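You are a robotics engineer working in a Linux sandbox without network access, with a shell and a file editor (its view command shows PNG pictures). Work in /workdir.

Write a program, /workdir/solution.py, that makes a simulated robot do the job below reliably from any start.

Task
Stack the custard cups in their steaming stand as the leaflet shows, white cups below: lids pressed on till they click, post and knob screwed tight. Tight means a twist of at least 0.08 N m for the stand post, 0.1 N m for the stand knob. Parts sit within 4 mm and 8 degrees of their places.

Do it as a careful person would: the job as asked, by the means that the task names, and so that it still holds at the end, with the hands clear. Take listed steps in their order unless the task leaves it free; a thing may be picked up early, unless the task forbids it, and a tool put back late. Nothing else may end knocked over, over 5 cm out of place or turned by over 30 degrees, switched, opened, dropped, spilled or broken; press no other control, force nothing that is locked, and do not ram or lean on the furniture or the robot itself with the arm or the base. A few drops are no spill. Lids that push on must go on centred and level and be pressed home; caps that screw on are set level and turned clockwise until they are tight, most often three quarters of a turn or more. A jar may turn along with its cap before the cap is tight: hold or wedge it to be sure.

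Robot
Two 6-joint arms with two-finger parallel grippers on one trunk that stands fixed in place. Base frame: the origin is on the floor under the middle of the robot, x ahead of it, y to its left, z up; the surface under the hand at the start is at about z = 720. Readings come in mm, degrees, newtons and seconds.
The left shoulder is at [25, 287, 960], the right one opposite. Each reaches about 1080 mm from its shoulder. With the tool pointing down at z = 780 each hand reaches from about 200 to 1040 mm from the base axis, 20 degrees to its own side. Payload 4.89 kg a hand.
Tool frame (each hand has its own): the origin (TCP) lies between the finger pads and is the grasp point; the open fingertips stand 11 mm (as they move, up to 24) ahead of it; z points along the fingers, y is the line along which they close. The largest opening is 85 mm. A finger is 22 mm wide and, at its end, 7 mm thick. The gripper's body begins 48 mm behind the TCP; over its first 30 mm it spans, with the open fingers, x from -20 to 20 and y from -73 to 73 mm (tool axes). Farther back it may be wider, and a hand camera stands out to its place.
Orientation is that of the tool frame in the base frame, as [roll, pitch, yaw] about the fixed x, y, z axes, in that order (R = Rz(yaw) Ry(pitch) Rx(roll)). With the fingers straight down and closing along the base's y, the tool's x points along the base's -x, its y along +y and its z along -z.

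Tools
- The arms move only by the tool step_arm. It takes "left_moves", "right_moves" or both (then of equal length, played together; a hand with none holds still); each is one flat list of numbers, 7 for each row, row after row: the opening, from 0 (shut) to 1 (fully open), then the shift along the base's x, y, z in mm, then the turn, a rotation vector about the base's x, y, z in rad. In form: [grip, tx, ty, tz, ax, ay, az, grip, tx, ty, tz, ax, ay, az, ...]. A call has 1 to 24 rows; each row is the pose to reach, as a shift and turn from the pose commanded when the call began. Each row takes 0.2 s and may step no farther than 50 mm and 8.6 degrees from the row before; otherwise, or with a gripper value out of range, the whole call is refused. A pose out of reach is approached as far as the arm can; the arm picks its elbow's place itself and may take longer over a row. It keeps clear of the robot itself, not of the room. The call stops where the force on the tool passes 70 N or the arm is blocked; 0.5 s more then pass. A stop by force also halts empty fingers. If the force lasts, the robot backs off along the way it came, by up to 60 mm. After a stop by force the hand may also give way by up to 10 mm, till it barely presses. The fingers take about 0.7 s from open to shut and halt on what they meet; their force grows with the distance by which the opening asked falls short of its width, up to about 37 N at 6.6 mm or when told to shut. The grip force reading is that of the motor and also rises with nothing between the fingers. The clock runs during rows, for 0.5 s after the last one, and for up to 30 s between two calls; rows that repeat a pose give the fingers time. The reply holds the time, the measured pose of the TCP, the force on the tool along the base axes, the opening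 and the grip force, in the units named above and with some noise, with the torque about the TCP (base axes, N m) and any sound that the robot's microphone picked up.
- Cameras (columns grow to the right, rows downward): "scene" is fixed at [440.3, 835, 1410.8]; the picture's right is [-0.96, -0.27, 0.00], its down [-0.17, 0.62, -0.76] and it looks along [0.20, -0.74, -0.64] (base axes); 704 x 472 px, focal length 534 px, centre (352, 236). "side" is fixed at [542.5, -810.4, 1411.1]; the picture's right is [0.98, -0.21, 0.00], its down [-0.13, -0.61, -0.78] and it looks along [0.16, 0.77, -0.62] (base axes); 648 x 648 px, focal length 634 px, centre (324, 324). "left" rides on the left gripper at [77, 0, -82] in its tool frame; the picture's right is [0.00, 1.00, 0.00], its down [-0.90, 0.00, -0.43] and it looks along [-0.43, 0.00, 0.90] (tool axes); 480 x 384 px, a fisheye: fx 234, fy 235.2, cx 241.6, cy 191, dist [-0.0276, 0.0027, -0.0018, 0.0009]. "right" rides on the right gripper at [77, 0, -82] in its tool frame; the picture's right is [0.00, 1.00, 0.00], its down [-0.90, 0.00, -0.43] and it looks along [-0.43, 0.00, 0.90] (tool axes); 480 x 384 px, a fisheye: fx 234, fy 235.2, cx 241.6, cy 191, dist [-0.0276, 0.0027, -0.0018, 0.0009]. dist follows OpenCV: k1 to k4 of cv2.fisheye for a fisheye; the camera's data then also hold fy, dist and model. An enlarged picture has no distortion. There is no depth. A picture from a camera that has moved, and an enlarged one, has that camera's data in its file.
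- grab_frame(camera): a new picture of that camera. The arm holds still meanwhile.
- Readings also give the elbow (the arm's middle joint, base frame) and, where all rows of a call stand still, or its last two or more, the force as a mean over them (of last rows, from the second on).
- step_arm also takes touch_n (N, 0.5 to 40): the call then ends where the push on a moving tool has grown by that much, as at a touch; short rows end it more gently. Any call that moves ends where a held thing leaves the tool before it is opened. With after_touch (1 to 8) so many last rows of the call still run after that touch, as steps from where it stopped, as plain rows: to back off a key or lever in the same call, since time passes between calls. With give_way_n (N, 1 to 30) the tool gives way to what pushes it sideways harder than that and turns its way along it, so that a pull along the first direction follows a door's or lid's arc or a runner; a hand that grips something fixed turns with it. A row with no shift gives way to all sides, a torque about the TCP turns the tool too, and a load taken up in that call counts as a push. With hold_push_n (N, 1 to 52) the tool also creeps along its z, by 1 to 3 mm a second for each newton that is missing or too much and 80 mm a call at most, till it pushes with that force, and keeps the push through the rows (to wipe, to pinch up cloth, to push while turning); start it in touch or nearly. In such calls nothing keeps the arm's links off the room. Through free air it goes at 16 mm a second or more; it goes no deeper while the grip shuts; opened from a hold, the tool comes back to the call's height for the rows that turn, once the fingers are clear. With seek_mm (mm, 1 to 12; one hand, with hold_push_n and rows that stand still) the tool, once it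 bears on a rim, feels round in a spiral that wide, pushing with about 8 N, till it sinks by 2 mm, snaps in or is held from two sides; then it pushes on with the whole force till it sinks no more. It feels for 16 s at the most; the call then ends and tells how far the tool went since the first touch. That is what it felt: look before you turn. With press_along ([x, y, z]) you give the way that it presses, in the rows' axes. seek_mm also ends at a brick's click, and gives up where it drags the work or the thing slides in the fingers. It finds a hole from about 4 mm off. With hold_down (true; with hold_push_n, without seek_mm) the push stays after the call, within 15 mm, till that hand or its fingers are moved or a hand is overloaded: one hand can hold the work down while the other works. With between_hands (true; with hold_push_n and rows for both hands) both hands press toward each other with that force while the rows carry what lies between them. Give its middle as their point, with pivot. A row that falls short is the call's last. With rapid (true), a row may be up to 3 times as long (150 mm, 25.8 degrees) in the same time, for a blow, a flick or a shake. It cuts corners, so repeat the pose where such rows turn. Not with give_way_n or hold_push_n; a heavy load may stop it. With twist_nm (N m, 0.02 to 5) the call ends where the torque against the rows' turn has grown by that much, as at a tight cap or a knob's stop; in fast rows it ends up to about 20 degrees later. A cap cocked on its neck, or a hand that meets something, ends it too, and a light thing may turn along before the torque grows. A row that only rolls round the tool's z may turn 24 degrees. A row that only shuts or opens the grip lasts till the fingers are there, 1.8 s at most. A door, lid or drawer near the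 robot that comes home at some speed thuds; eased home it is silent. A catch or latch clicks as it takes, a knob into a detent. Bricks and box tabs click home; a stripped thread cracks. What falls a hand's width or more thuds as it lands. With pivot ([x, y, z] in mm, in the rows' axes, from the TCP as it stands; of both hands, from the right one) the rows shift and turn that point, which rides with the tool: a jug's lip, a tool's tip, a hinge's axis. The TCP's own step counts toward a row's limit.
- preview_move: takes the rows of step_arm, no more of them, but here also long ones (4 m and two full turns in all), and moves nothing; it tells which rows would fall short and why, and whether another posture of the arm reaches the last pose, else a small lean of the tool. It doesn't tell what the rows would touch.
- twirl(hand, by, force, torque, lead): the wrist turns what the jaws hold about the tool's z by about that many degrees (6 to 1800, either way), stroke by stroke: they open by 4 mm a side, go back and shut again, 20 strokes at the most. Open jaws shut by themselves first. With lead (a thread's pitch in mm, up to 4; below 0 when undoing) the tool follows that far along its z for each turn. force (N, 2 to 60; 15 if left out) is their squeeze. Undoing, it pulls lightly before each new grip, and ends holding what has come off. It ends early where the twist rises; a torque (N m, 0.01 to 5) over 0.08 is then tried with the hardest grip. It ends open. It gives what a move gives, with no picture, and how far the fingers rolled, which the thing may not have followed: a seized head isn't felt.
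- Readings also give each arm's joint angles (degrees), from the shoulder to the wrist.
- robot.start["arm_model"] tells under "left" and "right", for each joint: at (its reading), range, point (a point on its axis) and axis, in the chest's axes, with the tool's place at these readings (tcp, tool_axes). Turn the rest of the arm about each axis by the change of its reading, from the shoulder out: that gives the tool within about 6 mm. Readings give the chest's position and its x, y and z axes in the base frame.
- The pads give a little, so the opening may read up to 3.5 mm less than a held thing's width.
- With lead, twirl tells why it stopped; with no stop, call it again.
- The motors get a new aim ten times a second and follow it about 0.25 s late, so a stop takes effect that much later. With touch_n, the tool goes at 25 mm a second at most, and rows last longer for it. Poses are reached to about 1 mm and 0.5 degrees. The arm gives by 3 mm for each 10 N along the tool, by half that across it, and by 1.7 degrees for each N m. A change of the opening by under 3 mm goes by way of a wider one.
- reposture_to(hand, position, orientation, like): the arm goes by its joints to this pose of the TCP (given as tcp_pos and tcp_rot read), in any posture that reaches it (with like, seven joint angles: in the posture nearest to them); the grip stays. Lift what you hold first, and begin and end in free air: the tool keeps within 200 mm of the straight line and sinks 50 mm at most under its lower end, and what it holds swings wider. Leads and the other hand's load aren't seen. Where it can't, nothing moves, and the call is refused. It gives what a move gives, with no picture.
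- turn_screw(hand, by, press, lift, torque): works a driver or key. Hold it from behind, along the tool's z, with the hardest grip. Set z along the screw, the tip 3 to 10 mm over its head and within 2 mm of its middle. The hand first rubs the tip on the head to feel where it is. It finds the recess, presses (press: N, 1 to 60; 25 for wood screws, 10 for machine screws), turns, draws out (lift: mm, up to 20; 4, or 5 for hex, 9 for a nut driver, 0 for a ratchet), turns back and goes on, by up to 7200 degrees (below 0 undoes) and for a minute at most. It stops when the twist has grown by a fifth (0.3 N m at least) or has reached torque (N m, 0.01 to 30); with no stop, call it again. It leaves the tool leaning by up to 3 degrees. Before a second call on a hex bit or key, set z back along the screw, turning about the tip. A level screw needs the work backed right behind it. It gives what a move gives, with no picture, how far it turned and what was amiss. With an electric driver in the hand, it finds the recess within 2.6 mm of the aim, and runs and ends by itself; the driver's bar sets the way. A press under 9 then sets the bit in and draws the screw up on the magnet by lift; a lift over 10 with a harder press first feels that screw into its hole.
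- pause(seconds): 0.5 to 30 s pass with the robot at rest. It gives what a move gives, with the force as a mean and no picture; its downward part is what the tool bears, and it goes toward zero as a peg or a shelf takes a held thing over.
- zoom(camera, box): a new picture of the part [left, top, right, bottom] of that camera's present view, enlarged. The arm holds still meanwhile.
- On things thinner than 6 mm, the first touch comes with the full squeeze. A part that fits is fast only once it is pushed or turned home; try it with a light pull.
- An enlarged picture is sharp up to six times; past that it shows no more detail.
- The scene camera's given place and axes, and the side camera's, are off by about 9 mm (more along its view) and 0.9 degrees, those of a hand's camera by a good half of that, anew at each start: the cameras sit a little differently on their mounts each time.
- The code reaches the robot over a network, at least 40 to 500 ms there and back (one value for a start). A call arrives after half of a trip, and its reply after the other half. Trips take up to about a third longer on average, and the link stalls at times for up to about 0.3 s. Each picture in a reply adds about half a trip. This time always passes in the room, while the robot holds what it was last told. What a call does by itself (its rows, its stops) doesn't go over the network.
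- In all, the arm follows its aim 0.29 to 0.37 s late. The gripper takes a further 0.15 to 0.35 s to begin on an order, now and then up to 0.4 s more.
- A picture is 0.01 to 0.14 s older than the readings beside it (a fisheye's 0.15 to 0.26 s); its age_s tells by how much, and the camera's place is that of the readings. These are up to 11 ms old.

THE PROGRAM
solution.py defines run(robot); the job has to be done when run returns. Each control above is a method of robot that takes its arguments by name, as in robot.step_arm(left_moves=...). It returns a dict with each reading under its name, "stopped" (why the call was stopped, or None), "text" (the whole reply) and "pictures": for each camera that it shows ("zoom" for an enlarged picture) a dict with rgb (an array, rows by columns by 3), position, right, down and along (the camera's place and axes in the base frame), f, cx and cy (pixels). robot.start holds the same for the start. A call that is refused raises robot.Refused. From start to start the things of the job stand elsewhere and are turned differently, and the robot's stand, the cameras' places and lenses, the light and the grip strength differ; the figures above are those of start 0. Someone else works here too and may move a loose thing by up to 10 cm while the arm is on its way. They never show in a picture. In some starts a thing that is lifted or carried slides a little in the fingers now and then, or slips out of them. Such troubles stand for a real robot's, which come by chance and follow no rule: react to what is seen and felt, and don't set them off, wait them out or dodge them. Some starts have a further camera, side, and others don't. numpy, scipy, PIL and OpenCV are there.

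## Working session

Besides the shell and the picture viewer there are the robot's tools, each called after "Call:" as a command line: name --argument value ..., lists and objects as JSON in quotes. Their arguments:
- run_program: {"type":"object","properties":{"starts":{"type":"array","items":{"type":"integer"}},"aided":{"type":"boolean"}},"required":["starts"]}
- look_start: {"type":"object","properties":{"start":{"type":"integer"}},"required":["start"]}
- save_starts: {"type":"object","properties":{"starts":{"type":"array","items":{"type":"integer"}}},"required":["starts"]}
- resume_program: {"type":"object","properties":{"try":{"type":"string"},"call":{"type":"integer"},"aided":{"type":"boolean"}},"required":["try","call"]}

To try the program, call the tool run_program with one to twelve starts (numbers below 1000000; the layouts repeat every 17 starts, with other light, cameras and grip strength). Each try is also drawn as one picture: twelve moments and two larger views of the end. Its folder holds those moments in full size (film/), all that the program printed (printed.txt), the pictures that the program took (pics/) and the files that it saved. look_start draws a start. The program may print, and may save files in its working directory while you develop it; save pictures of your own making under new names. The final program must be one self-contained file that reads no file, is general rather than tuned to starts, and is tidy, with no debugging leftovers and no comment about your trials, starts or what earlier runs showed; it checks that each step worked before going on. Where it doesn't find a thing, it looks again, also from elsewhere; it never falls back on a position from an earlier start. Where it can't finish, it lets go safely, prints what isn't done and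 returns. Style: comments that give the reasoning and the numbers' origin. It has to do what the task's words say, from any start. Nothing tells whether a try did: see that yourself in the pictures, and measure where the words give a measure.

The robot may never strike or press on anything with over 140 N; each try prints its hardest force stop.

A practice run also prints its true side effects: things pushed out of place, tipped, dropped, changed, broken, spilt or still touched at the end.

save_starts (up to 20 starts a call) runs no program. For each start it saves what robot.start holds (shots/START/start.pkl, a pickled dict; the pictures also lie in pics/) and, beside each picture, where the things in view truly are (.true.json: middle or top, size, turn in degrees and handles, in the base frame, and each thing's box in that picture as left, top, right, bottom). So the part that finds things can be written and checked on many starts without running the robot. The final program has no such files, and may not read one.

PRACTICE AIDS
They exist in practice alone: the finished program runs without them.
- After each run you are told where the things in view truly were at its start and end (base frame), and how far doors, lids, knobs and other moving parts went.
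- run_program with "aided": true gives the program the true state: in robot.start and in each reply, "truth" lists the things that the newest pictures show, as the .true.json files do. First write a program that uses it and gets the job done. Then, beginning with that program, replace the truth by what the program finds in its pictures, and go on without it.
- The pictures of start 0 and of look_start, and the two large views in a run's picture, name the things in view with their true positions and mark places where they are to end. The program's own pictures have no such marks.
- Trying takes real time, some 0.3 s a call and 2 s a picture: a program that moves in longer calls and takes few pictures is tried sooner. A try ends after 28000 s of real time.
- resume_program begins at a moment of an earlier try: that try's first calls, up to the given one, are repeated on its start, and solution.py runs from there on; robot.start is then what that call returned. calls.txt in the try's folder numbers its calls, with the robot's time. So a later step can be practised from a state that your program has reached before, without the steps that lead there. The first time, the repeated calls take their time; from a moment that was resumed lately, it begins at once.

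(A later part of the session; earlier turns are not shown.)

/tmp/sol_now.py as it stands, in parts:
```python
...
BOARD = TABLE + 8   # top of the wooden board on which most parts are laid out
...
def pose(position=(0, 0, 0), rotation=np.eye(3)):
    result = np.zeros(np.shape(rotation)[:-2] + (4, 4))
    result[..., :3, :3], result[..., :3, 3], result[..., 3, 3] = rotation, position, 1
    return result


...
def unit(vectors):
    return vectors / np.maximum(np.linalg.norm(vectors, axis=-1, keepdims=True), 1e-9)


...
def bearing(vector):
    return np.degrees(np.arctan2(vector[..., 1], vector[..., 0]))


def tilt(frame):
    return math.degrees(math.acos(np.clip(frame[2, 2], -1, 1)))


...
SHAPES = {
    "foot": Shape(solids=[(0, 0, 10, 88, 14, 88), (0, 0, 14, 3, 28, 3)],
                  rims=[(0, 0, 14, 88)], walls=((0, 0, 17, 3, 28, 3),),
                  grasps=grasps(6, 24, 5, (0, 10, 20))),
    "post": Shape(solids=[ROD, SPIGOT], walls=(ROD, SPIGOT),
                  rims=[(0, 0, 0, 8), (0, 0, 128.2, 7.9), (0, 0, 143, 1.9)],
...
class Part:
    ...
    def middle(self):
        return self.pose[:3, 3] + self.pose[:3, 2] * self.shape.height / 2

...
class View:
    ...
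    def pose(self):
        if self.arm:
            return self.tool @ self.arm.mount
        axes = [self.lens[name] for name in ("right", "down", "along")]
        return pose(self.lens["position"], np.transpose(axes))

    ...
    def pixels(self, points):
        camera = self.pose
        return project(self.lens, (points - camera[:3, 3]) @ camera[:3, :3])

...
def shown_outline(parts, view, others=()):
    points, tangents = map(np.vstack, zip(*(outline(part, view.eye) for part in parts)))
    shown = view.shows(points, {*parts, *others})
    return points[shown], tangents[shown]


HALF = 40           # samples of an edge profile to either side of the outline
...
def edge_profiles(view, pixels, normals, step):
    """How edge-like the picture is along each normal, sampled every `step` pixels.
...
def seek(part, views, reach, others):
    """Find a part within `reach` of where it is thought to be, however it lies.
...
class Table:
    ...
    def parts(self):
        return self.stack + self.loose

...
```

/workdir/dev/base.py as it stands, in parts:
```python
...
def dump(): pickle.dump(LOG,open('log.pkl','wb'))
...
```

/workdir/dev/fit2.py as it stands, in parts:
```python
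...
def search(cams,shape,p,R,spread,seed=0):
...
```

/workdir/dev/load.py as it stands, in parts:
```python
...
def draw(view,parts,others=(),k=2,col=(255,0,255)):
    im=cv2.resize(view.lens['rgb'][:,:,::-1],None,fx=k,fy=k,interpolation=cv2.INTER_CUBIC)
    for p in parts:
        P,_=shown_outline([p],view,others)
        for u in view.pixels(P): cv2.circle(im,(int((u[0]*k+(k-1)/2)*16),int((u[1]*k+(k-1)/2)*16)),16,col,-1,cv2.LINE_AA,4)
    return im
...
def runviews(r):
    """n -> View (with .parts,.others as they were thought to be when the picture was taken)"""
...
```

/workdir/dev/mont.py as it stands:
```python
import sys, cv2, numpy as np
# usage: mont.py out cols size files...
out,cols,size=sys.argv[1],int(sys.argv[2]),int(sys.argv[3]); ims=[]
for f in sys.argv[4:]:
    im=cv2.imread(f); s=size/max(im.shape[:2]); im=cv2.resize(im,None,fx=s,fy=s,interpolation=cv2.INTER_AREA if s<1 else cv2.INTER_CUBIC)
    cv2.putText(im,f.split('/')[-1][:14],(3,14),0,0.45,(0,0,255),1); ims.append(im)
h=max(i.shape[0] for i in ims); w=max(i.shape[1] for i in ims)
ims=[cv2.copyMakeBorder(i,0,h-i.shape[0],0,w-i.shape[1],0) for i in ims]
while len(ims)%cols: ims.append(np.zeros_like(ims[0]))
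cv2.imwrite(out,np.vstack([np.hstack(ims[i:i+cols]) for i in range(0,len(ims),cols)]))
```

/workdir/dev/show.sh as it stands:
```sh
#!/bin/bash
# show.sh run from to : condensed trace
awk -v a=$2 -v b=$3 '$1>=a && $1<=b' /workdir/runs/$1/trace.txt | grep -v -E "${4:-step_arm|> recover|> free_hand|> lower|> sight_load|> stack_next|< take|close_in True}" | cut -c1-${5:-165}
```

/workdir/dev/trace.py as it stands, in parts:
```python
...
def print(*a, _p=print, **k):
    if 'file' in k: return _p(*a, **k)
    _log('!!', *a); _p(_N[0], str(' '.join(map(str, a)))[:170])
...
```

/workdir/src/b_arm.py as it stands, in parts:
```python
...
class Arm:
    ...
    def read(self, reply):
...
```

View /tmp/m.jpg

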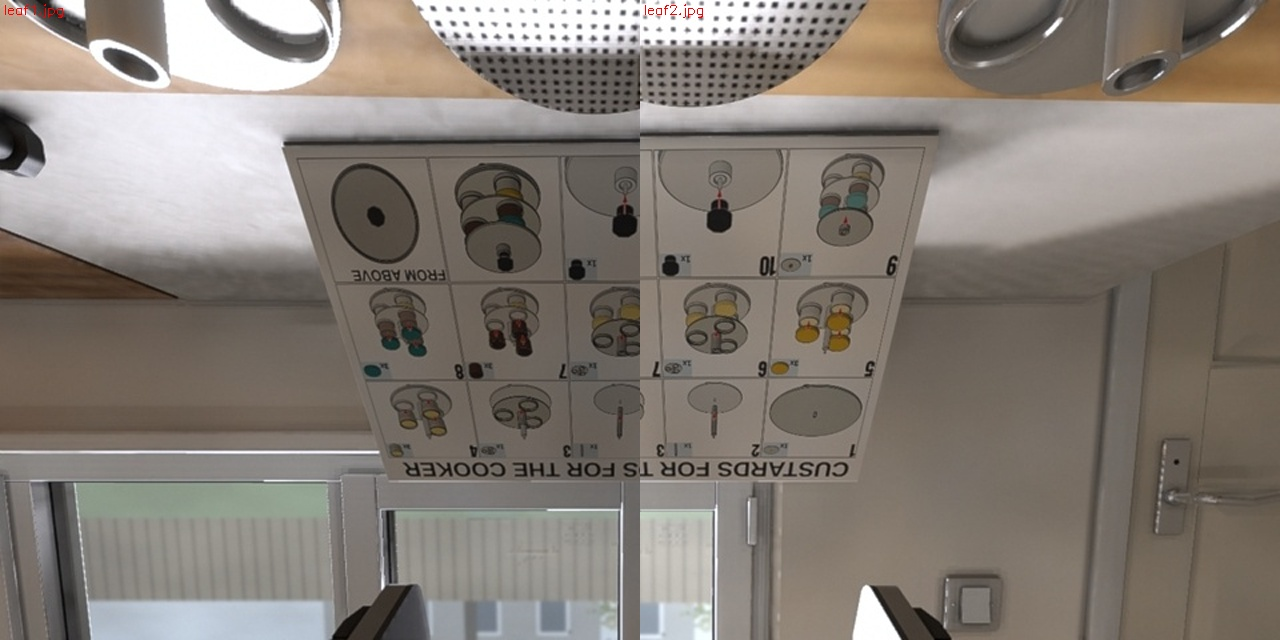

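```bash
cd /workdir && dev/show.sh 016_start17 383 392; ls runs/016_start17/v03[6-9]*.jpg | head; python dev/mont.py /tmp/m.jpg 3 400 runs/016_start17/v0{369,382,384,386,445,455}.jpg; python - <<'EOF'
import cv2
a=cv2.imread('/workdir/runs/016_start17/leaf1.jpg'); b=cv2.imread('/workdir/runs/016_start17/leaf2.jpg')
a=cv2.resize(a[100:350,240:480][::-1,::-1],None,fx=2.5,fy=2.5,interpolation=cv2.INTER_CUBIC); b=cv2.resize(b[100:350,0:240][::-1,::-1],None,fx=2.5,fy=2.5,interpolation=cv2.INTER_CUBIC)
import numpy as np; cv2.imwrite('/tmp/l.jpg',cv2.convertScaleAbs(np.hstack([b,a]),alpha=1.7))
EOF
```

```text
 387 1304.0       seek 1 60 cup@[607.   76.3 757.3]t105.9y178.7q0.24 d [ 13.3 -59.3   3.2]
 392 1319.3       seek 1 60 cup@[ 908.3 -160.6  749.4]t53.5y-0.0q0.25 d [38.8  1.7 13.1]
runs/016_start17/v0369.jpg
runs/016_start17/v0382.jpg
runs/016_start17/v0387.jpg
runs/016_start17/v0392.jpg
runs/016_start17/v0397.jpg
runs/016_start17/v0399.jpg[ WARN:0@0.022] global loadsave.cpp:275 findDecoder imread_('runs/016_start17/v0384.jpg'): can't open/read file: check file path/integrity
Traceback (most recent call last):
  File "/workdir/dev/mont.py", line 5, in <module>
    im=cv2.imread(f); s=size/max(im.shape[:2]); im=cv2.resize(im,None,fx=s,fy=s,interpolation=cv2.INTER_AREA if s<1 else cv2.INTER_CUBIC)
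                                 ^^^^^^^^
AttributeError: 'NoneType' object has no attribute 'shape'
```

View /tmp/m.jpg

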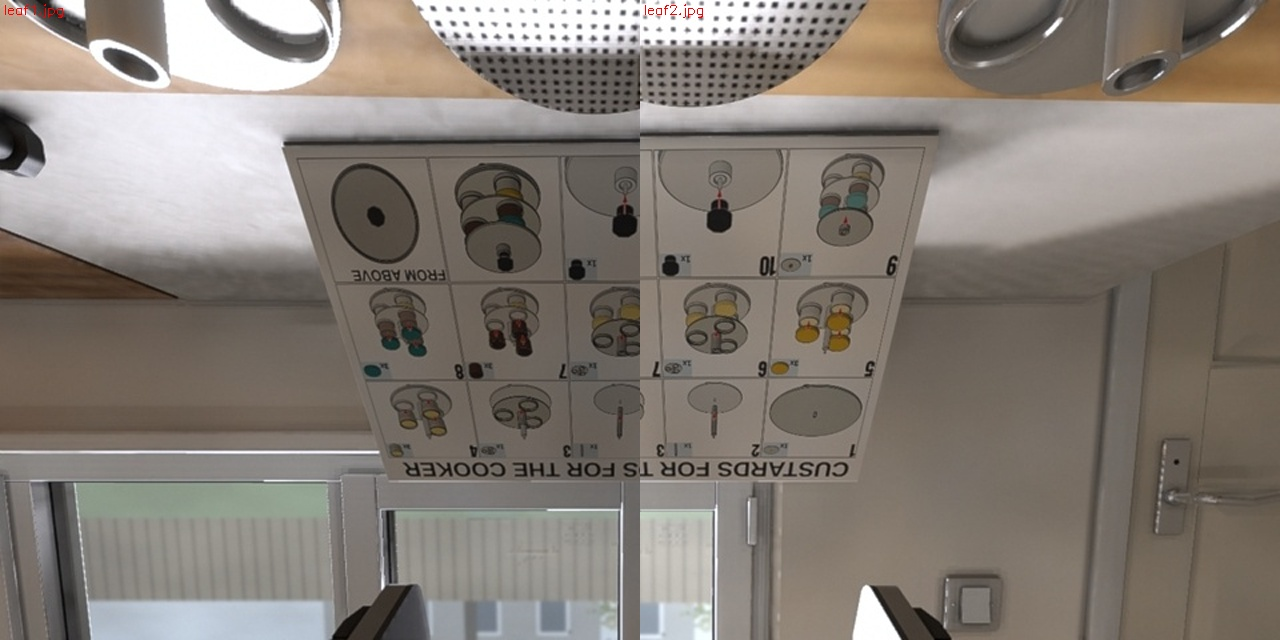

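View /tmp/l.jpg

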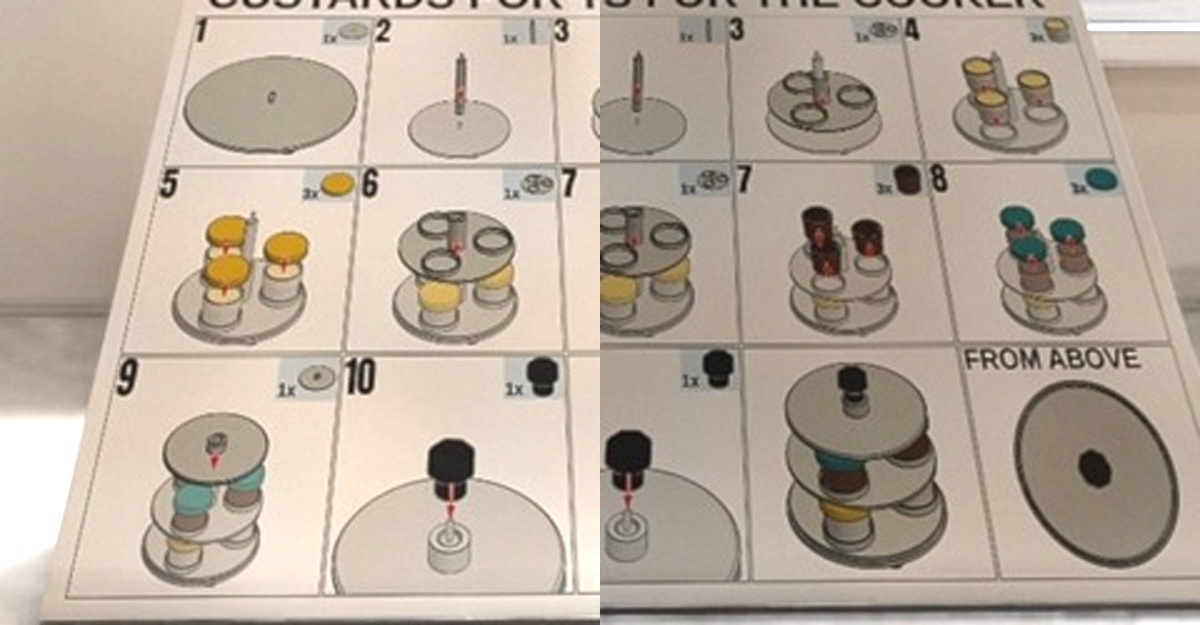

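```bash
cd /workdir && dev/show.sh 016_start17 393 402;  python dev/mont.py /tmp/m.jpg 3 400 runs/016_start17/v0{369,382,387,392,397,455}.jpg; for s in 37 40; do n=$(grep "> seat" runs/015_start$s/trace.txt | sed -n 9p | awk '{print $1}'); dev/show.sh 015_start$s $((n-3)) $((n+22)) "recover|> lower|> stack_next|< take|close_in|seek|grip|fit 1 . brown|fit 1 . cup" 150; echo; done
```

```text
 397 1336.6       seek 1 60 cup@[908.7 207.5 748.1]t58.5y-0.1q0.29 d [ 24.2 -50.1  10.3]
 399 1342.1       seek 1 60 cup@[854.9  94.  843.1]t169.0y-0.2q0.25 d [-21.4  41.9   2.3]
 401 1346.3       seek 1 60 cup@[834.9 115.9 804.2]t24.2y2.3q0.27 d [34.  12.5  2.3]
 195  488.1     step_arm l 17r g18  [ 732.2  -32.6 1011. ] F [-0.5  0.5 -1.1] T [0.01, 0.01, 0.0] o 24.1 38.8  
 195  488.1 > sight_stand left post@[874.8 107.3 744.1]t0.0y0.2q0.32
 196  488.1       fit 9 1 pierced foot@[875.3 107.4 728. ]t0.0y-0.4q0.32 d [0.5 0.1 0. ]
 196  488.1       fit 7 1 tier@[874.9 106.4 744.1]t0.0y170.9q0.30 d [0.1 0.1 0. ]
 197  491.5     step_arm l 12r g18  [873.1 110.4 980.8] F [ 0.3  0.  -1.6] T [0.01, 0.01, 0.01] o 24.1 38.6  
 197  491.5 > sight_load left
 198  491.5       fit 1 1 tier@[874.6 106.9 922. ]t0.5y-75.4q0.34 d [-0.1 -0.2 -0.1]
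 198  491.5 > seat left [875.3 107.4 800.1] 87.00
 199  493.1     step_arm l 2r g18  [873.8 110.6 950.8] F [ 0.6  0.1 -2. ] T [0.0, -0.01, 0.05] o 24.1 39.1  
 200  498.0     step_arm l 5r g18 {'touch_n': 4} [874.5 110.1 858.9] F [-0.3 -1.  -0.5] T [0.0, -0.03, -0.03] o 24.1 38.5 stopped in row 5 (left hand)
 200  498.0 < lower -0.06
 200  498.0 > sight_load left
 201  498.0       fit 1 1 tier@[875.8 107.2 800. ]t0.3y-69.2q0.31 d [-0.1  0.  -0. ]
 201  498.0 < seat True
 202  500.3     step_arm l 3r g42  [874.5 110.2 858.8] F [0.  0.1 0.1] T [-0.01, -0.03, -0.01] o 42.5 0.1  
 203  502.2     step_arm l 6r g42  [ 873.8  110.5 1000.3] F [0.5 0.  0.4] T [0.01, 0.03, 0.0] o 42.5 0.1  
 203  502.2 > check left tier@[875.8 107.2 800. ]t0.3y-69.2q0.31 [875.3 107.4 800.1] 0
 204  502.2       fit 1 1 tier@[875.6 107.  800.1]t0.5y170.8q0.30 d [-0.2 -0.   0.4]
 204  502.2 > take [brown cup@[739.5 -17.9 728. ]t4.2y0.1q0.31,brown cup@[ 853.9 -409.8  725.6]t4.2y0.3q0.36,brown cup@[ 822.7 -251.9  728. ]t0.0y0.0q
 205  507.8     step_arm l 15r g68  [736.4 -14.2 857.1] F [-0.2  0.8  0.8] T [0.02, -0.02, -0.01] o 68.3 0.0  
 207  510.2     step_arm l 5r g68  [733.2 -15.9 807.1] F [ 0.6 -0.2 -1.1] T [-0.02, 0.01, 0.0] o 68.3 0.1  
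 209  513.8     step_arm l 3r g68 {'touch_n': 4} [732.8 -17.2 773. ] F [-0.2  0.8  0.3] T [-0.02, 0.02, 0.01] o 68.3 0.0  
 210  516.5     step_arm l 4r g44  [732.8 -16.9 773.3] F [0.1 0.4 0.1] T [-0.03, 0.02, 0.02] o 51.8 37.3  
 211  518.2     step_arm l 5r g44  [732.4 -15.8 803.6] F [ 0.9 -0.8 -0.8] T [0.03, 0.02, 0.0] o 51.8 38.2  
 212  522.2     step_arm l 14r g44  [908.5 147.2 894. ] F [ 0.4  0.4 -0.2] T [0.02, 0.0, 0.02] o 51.8 38.4  
 212  522.2 > sight_stand left tier@[875.3 107.4 800.1]t0.0y170.8q0.31
 213  522.2       fit 10 1 pierced foot@[876.1 106.8 728. ]t0.0y-1.6q0.32 d [ 0.8 -0.6  0. ]
 213  522.2       fit 1 1 tier@[876.2 106.8 800.1]t0.0y169.7q0.33 d [ 0.1 -0.  -0. ]
 213  522.2 > sight_load left
 214  522.2 > seat left [910.5 147.2 804.1] 9
 215  523.9     step_arm l 2r g44  [910.8 145.8 863. ] F [-0.4 -0.2 -1. ] T [0.04, -0.01, 0.0] o 51.8 38.0  
 216  525.5     step_arm l 2r g44 {'touch_n': 4} [910.6 146.5 849.1] F [ 1.2 -0.7  1.2] T [-0.02, 0.01, 0.01] o 51.8 37.6 stopped in row 2 (left hand)
 216  525.5 < lower -0.47
 216  525.5 < seat True
 217  527.2     step_arm l 3r g68  [910.6 146.5 849.1] F [-0.1  0.1  0.3] T [-0.03, -0.01, -0.01] o 68.2 0.1  
 218  528.9     step_arm l 5r g68  [911.  145.8 912.1] F [-0.2  0.   0.1] T [0.01, 0.01, 0.01] o 68.2 0.0  
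 218  528.9 > check left brown cup@[910.9 146.1 803.6]t0.3y29.7q0.40 [910.5 147.2 804.1] 0
 219  528.9 > take [brown cup@[ 853.9 -409.8  725.6]t4.2y0.3q0.36,brown cup@[ 822.7 -251.9  728. ]t0.0y0.0q0.33] [894.   56.9 804.1] 34
 220  532.7     step_arm l 12r g68  [ 774.3  282.8 1081.3] F [-0.2  0.3 -0.5] T [-0.04, 0.02, 0.0] o 68.2 0.0  

 206  558.6     step_arm r 17r g18  [ 628.4   91.9 1009.8] F [-0.1 -0.2 -1.1] T [0.01, -0.01, 0.0] o 25.1 28.1  
 206  558.6 > sight_stand right post@[528.2 190.1 744.1]t0.0y0.8q0.28
 207  558.6       fit 9 1 pierced foot@[527.8 189.7 728. ]t0.0y1.1q0.25 d [-0.4 -0.4  0. ]
 207  558.6       fit 7 1 tier@[528.6 189.8 744.1]t0.0y171.7q0.25 d [ 1.3 -0.2 -0. ]
 208  562.0     step_arm r 10r g18  [527.2 191.7 977.8] F [-0.1 -0.  -1.7] T [-0.01, 0.0, -0.01] o 25.1 28.2  
 208  562.0 > sight_load right
 209  562.0       fit 1 1 tier@[527.1 191.3 920.9]t0.4y-68.4q0.34 d [ 0.2 -0.3 -0.6]
 209  562.0 > seat right [527.8 189.7 800.1] 87.00
 210  563.9     step_arm r 2r g18  [527.8 191.8 948.5] F [ 0.8 -0.8 -1.1] T [0.0, 0.0, -0.01] o 25.1 28.3  
 211  568.7     step_arm r 5r g18 {'touch_n': 4} [528.9 190.1 856.7] F [-0.9 -0.8  1.4] T [0.06, -0.06, 0.01] o 24.0 25.4 stopped in row 5 (right hand
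 211  568.7 < lower -0.30
 211  568.7 > sight_load right
 212  568.7       fit 1 1 tier@[527.7 189.4 799.7]t0.1y-60.5q0.30 d [-0.6 -0.6 -0.1]
 213  570.6     step_arm r 2r g18  [529.2 190.4 858.4] F [-2.6 -1.5 -2.7] T [0.0, -0.01, 0.0] o 24.0 25.1  
 214  571.9     step_arm r 2r g18 {'touch_n': 4} [529.  190.5 856.7] F [-0.4 -0.1  0.1] T [0.02, -0.03, 0.0] o 24.0 25.7 stopped in row 2 (right hand)
 214  571.9 < lower -0.39
 214  571.9 < seat True
 215  573.8     step_arm r 3r g42  [529.  190.5 856.7] F [0.  0.1 0.1] T [0.01, -0.01, 0.03] o 41.6 0.1  
 216  575.8     step_arm r 6r g42  [529.7 190.8 999. ] F [ 0.9 -0.2 -0.3] T [0.02, -0.03, -0.01] o 41.6 0.1  
 216  575.8 > check right tier@[527.7 190.  799.7]t0.1y-68.4q0.30 [527.8 189.7 800.1] 0
 217  575.8       fit 1 1 tier@[528.5 190.2 799. ]t0.6y171.7q0.29 d [ 0.3  0.1 -0.2]
 217  575.8 > take [brown cup@[ 624.5 -156.8  728. ]t0.0y0.0q0.42,brown cup@[383.5 103.  728. ]t0.0y0.1q0.35,brown cup@[390.8 -43.2 728. ]t0.0y-0.0q0.
 218  584.5     step_arm r 19r g68  [ 624.  -154.9  855.7] F [0. 0. 0.] T [-0.01, -0.01, 0.0] o 68.9 0.1  
 220  587.5     step_arm r 5r g68  [ 622.7 -157.4  805.2] F [-0.1  0.1 -0.5] T [0.03, -0.01, -0.01] o 68.9 0.1  
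 222  591.3     step_arm r 3r g68 {'touch_n': 4} [ 625.  -156.1  773.9] F [ 0.3  0.7 -0.3] T [0.0, 0.02, 0.02] o 68.9 0.0  
 223  594.0     step_arm r 4r g44  [ 625.  -155.9  774.3] F [-0.1  0.5  0.3] T [0.07, 0.01, -0.03] o 51.9 28.1  
 224  595.8     step_arm r 5r g44  [ 624.2 -156.2  803.4] F [-0.1  0.2 -1.3] T [-0.01, 0.0, 0.04] o 51.9 27.4  
 225  599.3     step_arm r 11r g44  [596.7  10.6 841.7] F [0.3 0.2 0.3] T [0.01, 0.0, -0.03] o 51.9 28.2  
 226  602.4     step_arm r 11r g44  [560.4 230.9 893.9] F [-0.4  0.2 -1.8] T [0.0, 0.02, 0.01] o 51.9 28.6  
 226  602.4 > sight_stand right tier@[527.8 189.7 800.1]t0.0y171.7q0.30
 227  602.4       fit 10 1 pierced foot@[528.2 189.4 728. ]t0.0y-0.3q0.29 d [ 0.4 -0.4  0. ]
 227  602.4       fit 1 1 tier@[528.2 189.4 800.1]t0.0y170.2q0.30 d [-0. -0.  0.]
 227  602.4 > sight_load right
 228  602.4 > seat right [562.2 230.1 804.1] 9
 229  604.7     step_arm r 2r g44  [561.9 231.4 863.4] F [ 0.1  0.3 -1.8] T [0.0, -0.02, 0.0] o 51.9 27.8  
 230  606.4     step_arm r 2r g44 {'touch_n': 4} [562.4 232.3 849.9] F [-0.1 -0.5  0.4] T [-0.02, 0.04, -0.01] o 51.9 28.2 stopped in row 2 (right han
 230  606.4 < lower -0.63
 230  606.4 < seat True
 231  608.3     step_arm r 3r g68  [562.4 232.3 850. ] F [0.  0.1 0. ] T [0.03, -0.02, 0.01] o 68.6 0.0  
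```

View /tmp/m.jpg

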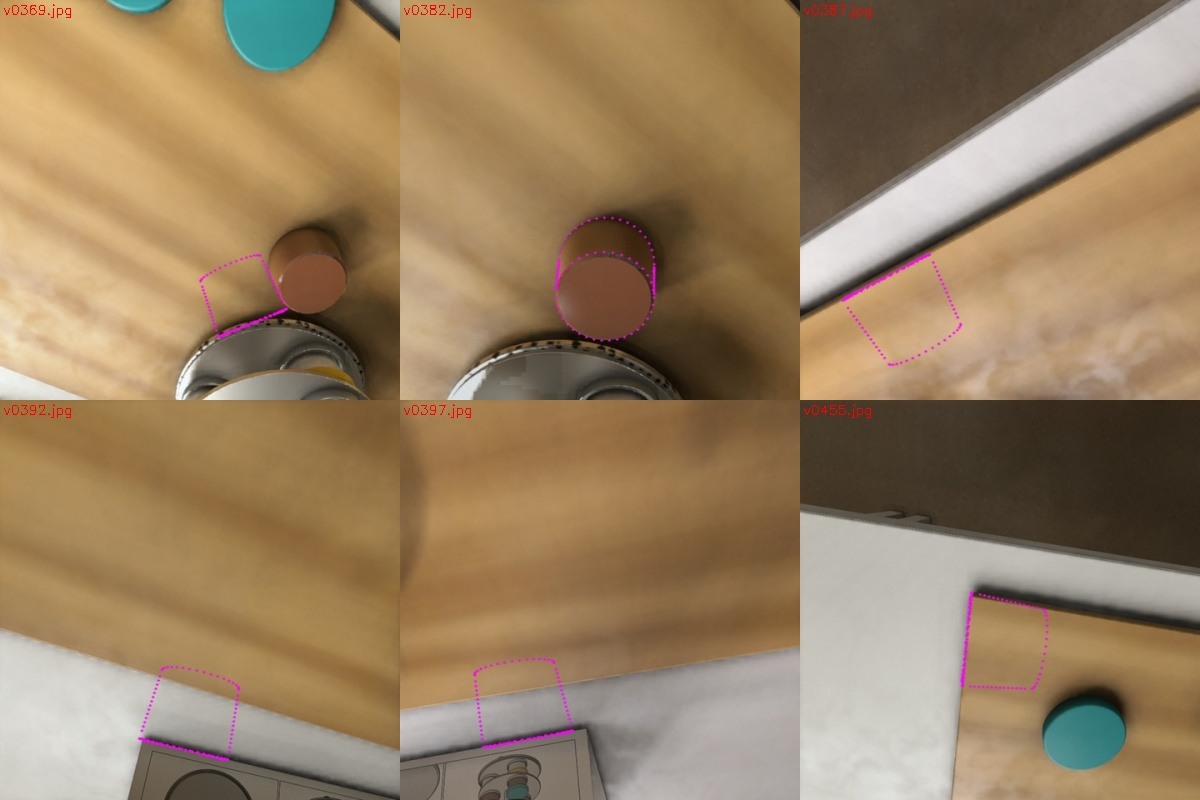

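```bash
cd /workdir && for r in 015_start40 015_start37 015_start38 015_start53 015_start44 016_start12; do echo -n "$r: "; grep -E "fit [0-9]+ 1 tier" runs/$r/trace.txt | grep -E "(744|800|799)\.[0-9]?\s*\]" | sed -E 's/.* ([0-9]{3})\.[0-9 ]*\]t[0-9.]+y([-0-9.]+)q.*/\1:\2/' | tr '\n' ' '; echo; done; ls runs/015_start40/pics | wc -l; cat dev/t_seek.py
```

```text
015_start40: 744:-67.9 744:171.1 744:171.6 744:170.9 744:171.3 744:170.4 744:171.3 744:171.7 799:-60.5 799:171.7 800:170.2 800:170.3 800:169.7 800:169.4 800:170.0 800:169.9 800:168.6 800:168.6 800:168.2 
015_start37: 744:-67.5 744:173.6 744:172.4 744:172.0 744:172.7 744:172.1 744:171.9 744:171.6 744:170.9 800:-69.2 800:170.8 800:169.7 800:168.0 800:169.1 800:169.8 800:169.3 800:170.1 800:169.4 800:168.4 800:168.9 
015_start38: 744:63.8 744:174.4 744:173.1 744:174.0 744:174.1 744:172.8 744:172.9 744:173.3 744:173.4 800:-67.5 800:173.2 800:172.2 800:172.0 800:174.6 800:174.1 800:175.4 800:174.5 800:173.4 800:174.1 800:174.0 
015_start53: 744:172.8 744:171.8 744:172.2 744:172.1 744:172.0 744:170.8 744:172.0 744:172.2 800:-68.3 799:172.2 800:171.8 800:171.3 800:170.3 800:170.3 800:170.2 800:168.7 800:169.8 800:169.2 800:168.8 
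015_start44: 744:175.5 744:174.6 744:174.0 744:175.6 744:176.2 744:175.7 744:176.2 800:56.6 799:176.6 800:175.1 800:175.5 800:175.4 800:176.1 800:174.7 800:174.3 800:174.6 800:175.1 800:175.1 
016_start12: 744:-53.0 744:175.1 744:174.2 744:173.5 744:173.7 744:174.7 744:173.4 744:174.2 799:-65.8 799:174.1 800:173.3 800:172.6 800:172.6 800:172.6 800:174.2 800:174.5 800:179.1 800:179.0 800:-178.5 800:-176.9 
228
exec(open('/workdir/dev/load.py').read())
from multiprocessing import Pool
import re
def job(a):
    r,n,ref=a; v=runviews(r)[n]; t=time.time(); p=v.parts[0]
    others=[o for o in v.others]
    s=seek(p,[v],20,others)
    im=draw(v,[s],others,1); cv2.putText(im,f'{r[9:]}:{n} q{s.quality:.2f} t{tilt(s.pose):.0f} b{s.bottom:.1f}',(3,24),0,0.8,(0,0,255),2)
    return r,n,p.kind,s.pose,s.quality,ref,cv2.resize(im,(260,260),interpolation=cv2.INTER_AREA),time.time()-t
A=[]
for r in ['011_start1','011_start5','011_start17']+[os.path.basename(x) for x in sorted(glob.glob('runs/012*'))]:
    L=open(f'runs/{r}/trace.txt').read().split('\n')
    for i,l in enumerate(L):
        if '> close_in' in l:
            for m in L[i+1:i+14]:
                if ' fit ' in m:
                    k=re.search(r'(\w+)@\[([^\]]*)\]t([\d.]+)y(\S+)q([\d.-]+)',m); A.append((r,int(m.split()[0]),(k[1],np.array(k[2].split(),float),float(k[3]),float(k[4]),float(k[5])))); break
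if sys.argv[1:]: A=[a for a in A if a[2][0] in sys.argv[1:]]
print(len(A))
R=Pool(2).map(job,A); pickle.dump(R,open('/tmp/seek.pkl','wb'))
odd=[]
for r,n,k,P,q,ref,im,t in R:
    if math.dist(P[:3,3],ref[1])>4 or abs(tilt(P)-ref[2])>4 or q<.25: odd.append(im); print(r,n,k,P[:3,3],f't{tilt(P):.0f} q{q:.2f}',ref[1:])
for k in SHAPES:
    Q=np.array([(x[4],x[7]) for x in R if x[2]==k])
    if len(Q): print(k,len(Q),np.percentile(Q[:,0],[0,10,50,100]),Q[:,1].mean().round(1))
odd=odd[:36]
while len(odd)%6 or not odd: odd.append(R[0][6]*0)
cv2.imwrite('/tmp/m.png',np.vstack([np.hstack(odd[i:i+6]) for i in range(0,len(odd),6)]))
```

```bash
cd /workdir && cat > dev/t_even.py <<'EOF'
exec(open('/workdir/dev/load.py').read())
from multiprocessing import Pool
import re
def job(a):
    r,n,kind,reach,tag=a; v=runviews(r)[n]; p=v.parts[0]; others=list(v.others)
    if kind!=p.kind:
        if tag=='wrong': others.append(p)
        p=Part(kind,pose((*p.middle[:2],BOARD)))
    s=seek(p,[v],reach,others)
    return r,n,kind,tag,s.pose,s.quality
A=[]
for r in [os.path.basename(x) for x in sorted(glob.glob('runs/01[56]*'))]:
    seen={}
    for l in open(f'runs/{r}/trace.txt'):
        m=re.search(r'seek 1 (\d+) (\w+)@',l)
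        if m:
            n=int(l.split()[0]); k=m[2]; reach=int(m[1])
            if reach==60:
                A.append((r,n,k,60,'hunt'))
                if k not in('cup','knob'): A.append((r,n,'cup',60,'wrong'))
                if k!='knob' and n%2: A.append((r,n,'knob',60,'wrong'))
            elif k in('cup','knob','post') or n%3==0: A.append((r,n,k,20,'close'))
print(len(A),flush=True)
R=Pool(2).map(job,A,1); pickle.dump(R,open('/tmp/even.pkl','wb'))
EOF
time python dev/t_even.py
```

```text
362
real	8m19.323s
user	15m21.971s
sys	1m1.909s
```

```bash
cd /workdir && dev/show.sh 016_start12 11 24 | cut -c1-120 | grep -v survey; dev/show.sh 016_start12 52 67 | cut -c1-120| grep -v survey; echo; dev/show.sh 016_start12 273 310;  echo; dev/show.sh 016_start12 469 540
```

```text
  11   31.8 > calibrate left
  24   71.9       fit 1 1 lid@[607.7 149.2 732.8]t5.0y0.1q0.36 d [ 1.5 -0.2  6.3]
  24   71.9       fit 1 1 lid@[614.9 148.5 728.7]t5.4y-0.1q0.37 d [ 8.8 -1.   2.2]
  24   71.9       fit 1 1 lid@[611.8 149.4 740. ]t8.5y-0.1q0.41 d [ 5.6 -0.1 13.6]
  24   71.9       fit 1 1 lid@[609.8 147.7 739.3]t12.0y-0.4q0.40 d [ 3.6 -1.8 12.9]
  24   71.9       fit 1 1 lid@[612.5 156.2 739.4]t13.6y-0.3q0.43 d [ 6.3  6.7 13. ]
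  24   71.9       fit 1 1 lid@[615.8 151.8 732.4]t10.2y-0.9q0.39 d [9.6 2.3 6. ]
  24   71.9       fit 1 6 yellow lid@[612.8 151.9 733.1]t5.8y-0.1q0.27 d [ 0.8  0.5 -0.4]
  24   71.9       fit 1 1 lid@[612.7 150.9 732.2]t6.4y-0.1q0.37 d [-0.1 -0.9 -0.8]
  24   71.9       fit 1 1 lid@[616.8 149.2 729.2]t5.3y-0.2q0.35 d [ 4.1 -2.7 -3.9]
  24   71.9       fit 1 1 lid@[612.6 152.1 734.5]t6.1y-0.1q0.41 d [-0.2  0.2  1.4]
  24   71.9       fit 1 1 lid@[612.3 151.4 733.4]t6.0y-0.1q0.37 d [-0.4 -0.5  0.3]
  24   71.9       fit 1 1 lid@[613.  151.8 733. ]t6.3y-0.0q0.35 d [ 0.2 -0.1 -0.1]
  24   71.9       fit 1 1 lid@[612.5 154.5 734.6]t6.1y-0.1q0.37 d [-0.2  2.6  1.5]
  24   71.9       fit 1 6 yellow lid@[612.9 151.7 735.1]t6.2y-0.1q0.26 d [ 0.1 -0.  -0.2]
  24   71.9       fit 1 1 lid@[612.8 151.2 734.4]t6.3y-0.1q0.36 d [-0.1 -0.5 -0.7]
  24   71.9       fit 1 1 lid@[612.3 151.9 734.3]t6.0y-0.1q0.22 d [-0.6  0.2 -0.9]
  24   71.9 !! Setback with 1 parts stacked: the yellow lid did not stay where it was seen
  67  182.1       fit 1 1 lid@[ 614.9 -142.4  728.2]t6.8y-0.5q0.41 d [ 5.9 -3.8 -2.5]
  67  182.1       fit 1 1 lid@[ 617.1 -136.9  725.7]t7.7y0.8q0.37 d [ 8.1  1.7 -5. ]
  67  182.1       fit 1 1 lid@[ 617.3 -140.5  732.8]t6.4y-0.2q0.40 d [ 8.3 -1.9  2.1]
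  67  182.1       fit 1 1 lid@[ 618.3 -141.1  729.9]t11.7y-0.2q0.42 d [ 9.3 -2.5 -0.8]
  67  182.1       fit 1 1 lid@[ 611.2 -134.3  731. ]t6.9y-0.2q0.39 d [2.2 4.3 0.2]
  67  182.1       fit 1 1 lid@[ 613.6 -132.8  728.5]t2.7y0.1q0.39 d [ 4.6  5.8 -2.3]
  67  182.1       fit 1 6 teal lid@[ 615.5 -136.   733.4]t1.2y0.1q0.25 d [-0.6 -0.3  0.1]
  67  182.1       fit 1 1 lid@[ 617.9 -138.4  730.8]t1.8y0.1q0.40 d [ 2.4 -2.4 -2.6]
  67  182.1       fit 1 1 lid@[ 618.2 -135.2  730.8]t3.2y0.2q0.31 d [ 2.7  0.8 -2.6]
  67  182.1       fit 1 1 lid@[ 615.6 -135.4  732.4]t1.1y0.1q0.40 d [ 0.2  0.7 -1. ]
  67  182.1       fit 1 1 lid@[ 615.7 -136.7  733.1]t2.7y0.1q0.29 d [ 0.3 -0.7 -0.4]
  67  182.1       fit 1 1 lid@[ 615.9 -136.4  732.7]t1.8y0.1q0.37 d [ 0.4 -0.4 -0.7]
  67  182.1       fit 1 1 lid@[ 617.5 -134.5  731.7]t1.3y0.1q0.39 d [ 2.1  1.5 -1.7]
  67  182.1       fit 1 6 teal lid@[ 615.5 -136.2  732.6]t1.4y0.1q0.25 d [-0.2 -0.1  0.1]
  67  182.1       fit 1 1 lid@[ 614.5 -136.8  732.7]t1.4y0.1q0.34 d [-1.1 -0.5  0.2]
  67  182.1       fit 1 1 lid@[ 616.5 -135.2  732.3]t1.2y0.1q0.25 d [ 1.   1.  -0.2]
  67  182.1       fit 1 1 lid@[ 615.4 -136.1  732.7]t1.4y0.1q0.39 d [-0.1  0.2  0.2]
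  67  182.1       fit 1 1 lid@[ 615.5 -136.8  732.9]t1.4y0.1q0.28 d [ 0.  -0.6  0.3]
  67  182.1       fit 1 1 lid@[ 615.8 -136.5  731.9]t1.5y0.1q0.36 d [ 0.3 -0.3 -0.7]
  67  182.1       fit 1 1 lid@[ 616.9 -134.8  732. ]t1.3y0.1q0.35 d [ 1.4  1.4 -0.5]
  67  182.1       fit 1 6 teal lid@[ 615.5 -135.8  734. ]t1.3y0.1q0.26 d [ 0.   0.1 -0.1]
  67  182.1 !! Setback with 1 parts stacked: the teal lid did not stay where it was seen

 273  851.6 !! Setback with 6 parts stacked: the yellow lid slipped out of the fingers
 275  855.4 > hunt yellow lid@[670.2 311.1 797.4]t10.7y2.7q0.47
 277  858.4       seek 1 60 lid@[673.1 310.3 725.1]t13.6y-0.9q0.45 d [  5.1  -0.7 -72.3]
 277  858.4 > take [yellow lid@[721.1 389.2 732.2]t15.7y0.8q0.44,yellow lid@[612.6 150.5 727.6]t11.4y0.2q0.43,yellow lid@[673.1 310.3 725.1]t13.6y-0.9q0.45] [909.7 2
 277  858.4 > close_in plan(left,yellow lid@[612.6 150.5 727.6]t11.4y0.2q0.43,0,330,1.6)
 279  864.6       seek 1 20 lid@[612.6 151.1 727.4]t11.1y0.2q0.39 d [ 0.   0.5 -0.2]
 281  867.3       fit 1 1 lid@[613.  151.1 727.5]t12.9y0.1q0.40 d [0.4 0.  0.1]
 281  867.3       seek 2 4 lid@[612.8 151.  727.3]t9.8y0.2q0.39 d [ 0.3  0.1 -0.2]
 282  870.5 > grip plan(left,yellow lid@[612.8 151.  727.3]t9.8y0.2q0.43,0,-30,1.6)
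 286  881.6 > sight_stand left white cup@[909.7 231.  748.1]t0.0y-1.5q0.26
 287  881.6       fit 6 1 pierced foot@[879.6 188.6 728. ]t0.0y-0.8q0.26 d [0.6 0.1 0. ]
 287  881.6       fit 4 1 tier@[879.6 188.5 744.1]t0.0y173.7q0.24 d [ 0.3 -0.3  0. ]
 287  881.6       fit 1 1 white cup@[910.7 230.4 748.1]t0.0y-1.4q0.22 d [ 0.3 -0.4  0. ]
 288  881.6       fit 1 1 yellow lid@[911.8 231.3 825.5]t1.7y48.8q0.46 d [-0.2 -0.2  0.5]
 288  881.6 > seat left [910.7 230.4 782.1] 8
 292  888.5 < lower 0.13
 293  890.5 < seat True
 295  894.8 > check left yellow lid@[911.  231.7 781.1]t0.1y48.8q0.46 [910.7 230.4 782.1] 0
 296  894.8       fit 1 1 lid@[910.6 231.5 782.3]t1.0y-1.4q0.42 d [-0.1  1.   0.2]
 296  894.8 > take [yellow lid@[721.1 389.2 732.2]t15.7y0.8q0.44,yellow lid@[673.1 310.3 725.1]t13.6y-0.9q0.45] [900.6 141.3 782.1] 33
 296  894.8 > close_in plan(left,yellow lid@[673.1 310.3 725.1]t13.6y-0.9q0.45,10,0,2.8)
 298  899.7       seek 1 20 lid@[671.7 311.6 728.1]t1.6y-1.1q0.41 d [-2.5  1.1  3.1]
 298  899.7       fit 1 1 yellow lid@[671.8 311.6 728. ]t0.0y-1.1q0.40 d [ 0. -0.  0.]
 300  902.3       fit 1 1 lid@[672.  311.3 728.2]t0.1y-1.1q0.39 d [ 0.3 -0.2  0.2]
 300  902.3       seek 2 4 lid@[671.8 311.4 728.4]t0.3y-1.1q0.39 d [ 0.1 -0.1  0.4]
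 300  902.3       fit 1 2 yellow lid@[672.  311.4 728. ]t0.0y-1.1q0.38 d [ 0.2 -0.   0. ]
 301  905.7 > grip plan(left,yellow lid@[672.  311.4 728. ]t0.0y-1.1q0.38,10,0,2.8)
 302  908.0 !! Setback with 7 parts stacked: the fingers did not close on the yellow lid
 304  911.8 > hunt yellow lid@[672.  311.4 728. ]t0.0y-1.1q0.38
 306  914.7       seek 1 60 lid@[724.8 285.1 723.9]t11.7y1.5q0.45 d [ 53.7 -26.7  -4.2]
 306  914.7 > take [yellow lid@[721.1 389.2 732.2]t15.7y0.8q0.44,yellow lid@[724.8 285.1 723.9]t11.7y1.5q0.45] [900.6 141.3 782.1] 33
 306  914.7 > close_in plan(left,yellow lid@[724.8 285.1 723.9]t11.7y1.5q0.45,5,0,2.7)
 308  919.0       seek 1 20 lid@[719.4 286.9 727.5]t1.6y-0.1q0.41 d [-6.5  2.2  3.8]
 308  919.0       fit 1 1 yellow lid@[719.3 286.9 728. ]t0.0y-0.1q0.41 d [-0.1 -0.1  0. ]
 308  919.0 < close_in False
 308  919.0 > close_in plan(left,yellow lid@[719.3 286.9 728. ]t0.0y-0.1q0.41,0,0,1.7)
 310  922.1       seek 1 20 lid@[719.5 286.8 727.9]t0.6y-0.1q0.42 d [ 0.2 -0.2 -0.1]
 310  922.1       fit 1 1 yellow lid@[719.4 286.8 728. ]t0.0y-0.1q0.42 d [-0.1 -0.   0. ]

 469 1287.1 INJECT teal lid 0.85 teal lid@[902.7 224.2 910.6]t0.1y48.1q0.39
 471 1291.3 !! Setback with 13 parts stacked: the teal lid slipped out of the fingers
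 473 1295.1 > hunt teal lid@[902.7 224.  910.6]t0.1y48.1q0.39
 475 1298.9       seek 1 60 lid@[899.5 228.3 847.8]t38.6y4.9q0.28 d [ -1.8   1.5 -63.9]
 477 1302.7       seek 1 60 lid@[895.9 228.6 854.1]t41.3y3.6q0.25 d [-11.5  -3.4  14.7]
 490 1335.5       seek 1 60 lid@[586.1 100.6 747.5]t37.4y0.0q0.10 d [-24.7 -49.2  18.4]
 492 1339.3       seek 1 60 lid@[589.  299.3 737.7]t47.2y-10.2q0.12 d [-19.6 -30.9   8. ]
 494 1343.5       seek 1 60 lid@[586.9  35.4 736.8]t23.5y0.1q0.09 d [-59.  -16.3   8.4]
 499 1358.8       seek 1 60 lid@[ 894.  -110.7  738.7]t37.5y0.0q0.12 d [ 37.2 -40.8   9.7]
 504 1376.8       seek 1 60 lid@[902.3 152.6 849.4]t31.2y7.7q0.24 d [-24.2 -38.6  48.6]
 506 1380.4       seek 1 60 lid@[822.3 196.6 834.9]t19.3y-1.5q0.27 d [-31.4 -37.9  34.6]
 508 1383.9       seek 1 60 lid@[888.1 148.9 841.7]t22.0y-2.1q0.26 d [35.7  4.4 41.3]
 510 1390.8       seek 1 60 lid@[639.2 593.1 738.4]t33.3y-2.9q0.17 d [3.3 1.  9.6]
 514 1404.5       seek 1 60 lid@[ 829.5 -274.6  759.1]t46.9y-1.0q0.29 d [-56.3 -13.1  29.4]
 516 1407.9       seek 1 60 lid@[ 892.  -209.2  744.7]t28.1y-1.3q0.15 d [46.1 -4.4 16.1]
 516 1407.9 > take [teal lid@[ 615.8 -136.1  728.1]t10.3y-0.2q0.44,teal lid@[ 827.5 -281.6  727.8]t21.4y0.7q0.45,teal lid@[ 829.5 -274.6  759.1]t46.9y-1.0q0.29] [908
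 516 1407.9 > close_in plan(left,teal lid@[ 615.8 -136.1  728.1]t10.3y-0.2q0.44,0,320,1.3)
 521 1425.0       seek 1 20 lid@[ 615.7 -136.   727.5]t16.4y-1.9q0.38 d [-0.7  0.4 -0.8]
 523 1427.7       fit 1 1 lid@[ 615.5 -135.9  728. ]t14.3y-1.8q0.39 d [-0.2  0.1  0.5]
 523 1427.7       seek 2 4 lid@[ 615.5 -135.9  728.1]t14.7y-1.8q0.38 d [-0.1  0.1  0.6]
 524 1430.8 > grip plan(left,teal lid@[ 615.5 -135.9  728.1]t14.7y-1.8q0.44,0,-39,1.3)
 528 1442.2 > sight_stand left brown cup@[908.7 228.8 804.1]t0.0y-0.8q0.21
 529 1442.2       fit 13 1 pierced foot@[879.4 188.7 728. ]t0.0y-1.4q0.28 d [ 0.4 -0.7  0. ]
 529 1442.2       fit 4 1 tier@[878.9 188.7 800.1]t0.0y172.6q0.28 d [-0. -0. -0.]
 529 1442.2       fit 1 1 brown cup@[910.4 228.8 804.1]t0.0y-0.7q0.08 d [1.4 0.7 0. ]
 530 1442.2       fit 1 1 teal lid@[907.9 227.6 879.8]t3.9y59.2q0.37 d [-0.2 -0.4 -0.3]
 530 1442.2 > seat left [910.4 228.8 838.1] 8
 532 1446.1 < lower 14.29
 533 1448.8 < seat False
 535 1453.0 > sight_stand left brown cup@[910.4 228.8 804.1]t0.0y-0.7q0.08
 536 1453.0       fit 13 1 pierced foot@[879.3 188.1 728. ]t0.0y0.1q0.27 d [-0.1 -0.5  0. ]
 536 1453.0       fit 4 1 tier@[878.7 188.  800.1]t0.0y174.2q0.27 d [-0.1 -0.2 -0. ]
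 536 1453.0       fit 1 1 brown cup@[909.2 230.9 804.1]t0.0y0.9q0.12 d [0.1 1.9 0. ]
 537 1453.0       fit 1 1 teal lid@[908.4 228.  878.9]t10.2y59.8q0.13 d [-2.3 -0.7 -1.1]
 537 1453.0 !! Setback with 13 parts stacked: the teal lid is not in the fingers as it was
 540 1462.6 > set_down left
```

```bash
cd /workdir && cat > dev/t_even2.py <<'EOF'
exec(open('/workdir/dev/load.py').read())
from functools import lru_cache
R=pickle.load(open('/tmp/even.pkl','rb')); RV=lru_cache(2)(runviews)
def sectors(p,v,others,n=6):
    P,Tn=shown_outline([p],v,others)
    if len(P)<12: return np.zeros(n)
    px=v.pixels(P); normals=unit(v.pixels(P+0.1*Tn)-px)[:,::-1]*(1,-1)
    resp=edge_profiles(v,px,normals,0.5)[:,HALF-2:HALF+3].max(1)
    ang=bearing(px-v.pixels(p.middle[None]))%360//(360/n)
    return np.array([resp[ang==i].mean() if (ang==i).sum()>1 else np.nan for i in range(n)])
out=[]
for r,n,k,tag,P,q in R:
    v=RV(r)[n]; others=list(v.others)+(v.parts[:1] if tag=='wrong' else []); p=Part(k,P)
    s=sectors(p,v,others,8); s=np.sort(s[~np.isnan(s)])
    im=draw(v,[p],others,1) if q>.2 else None
    out.append((r,n,k,tag,q,s[:max(1,len(s)//2)].mean(),s[0],tilt(P),None if im is None else cv2.resize(im,(200,200),interpolation=cv2.INTER_AREA)))
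    for key in('lab','rgb'): v.__dict__.pop(key,None)
pickle.dump(out,open('/tmp/even2.pkl','wb'))
for tag in('close','hunt','wrong'):
  for k in SHAPES:
    X=np.array([x[4:7] for x in out if x[2]==k and x[3]==tag and x[4]>.2])
    if len(X): print(tag,k,len(X),'q',np.percentile(X[:,0],[0,10,50,90,100]),'half',np.percentile(X[:,1],[0,10,50,90,100]))
L=sorted([x for x in out if x[4]>.2 and 0.07<x[5]<.27],key=lambda x:x[5]); print(len(L)); L=L[:48]; ims=[]
for x in L:
    im=x[-1].copy(); cv2.putText(im,f'{x[3][0]} {x[2]} q{x[4]:.2f} h{x[5]:.2f}',(2,14),0,0.5,(0,0,255),2); ims.append(im)
while len(ims)%8: ims.append(ims[0]*0)
cv2.imwrite('/tmp/m.jpg',np.vstack([np.hstack(ims[i:i+8]) for i in range(0,len(ims),8)]))
EOF
python dev/t_even2.py
```

```text
close foot 1 q [0.4 0.4 0.4 0.4 0.4] half [0.39 0.39 0.39 0.39 0.39]
close post 13 q [0.35 0.36 0.39 0.42 0.46] half [0.26 0.28 0.36 0.42 0.45]
close tier 10 q [0.26 0.31 0.33 0.35 0.36] half [0.32 0.36 0.38 0.4  0.4 ]
close cup 86 q [0.22 0.23 0.36 0.38 0.4 ] half [0.05 0.06 0.34 0.38 0.39]
close lid 20 q [0.39 0.39 0.41 0.44 0.44] half [0.33 0.35 0.38 0.42 0.43]
close cover 4 q [0.35 0.35 0.36 0.4  0.41] half [0.34 0.35 0.36 0.4  0.42]
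close knob 16 q [0.24 0.36 0.39 0.41 0.43] half [0.14 0.33 0.37 0.42 0.43]
hunt post 16 q [0.2  0.23 0.32 0.34 0.36] half [0.11 0.2  0.32 0.38 0.41]
hunt tier 7 q [0.21 0.21 0.26 0.32 0.33] half [0.24 0.25 0.34 0.36 0.37]
hunt cup 20 q [0.21 0.24 0.29 0.33 0.42] half [0.04 0.05 0.15 0.38 0.41]
hunt lid 14 q [0.24 0.26 0.43 0.44 0.45] half [0.12 0.16 0.39 0.43 0.44]
hunt knob 1 q [0.4 0.4 0.4 0.4 0.4] half [0.38 0.38 0.38 0.38 0.38]
wrong cup 69 q [0.21 0.25 0.29 0.35 0.41] half [0.03 0.05 0.23 0.38 0.42]
wrong knob 44 q [0.2  0.22 0.29 0.4  0.43] half [0.02 0.09 0.26 0.36 0.43]
83
```

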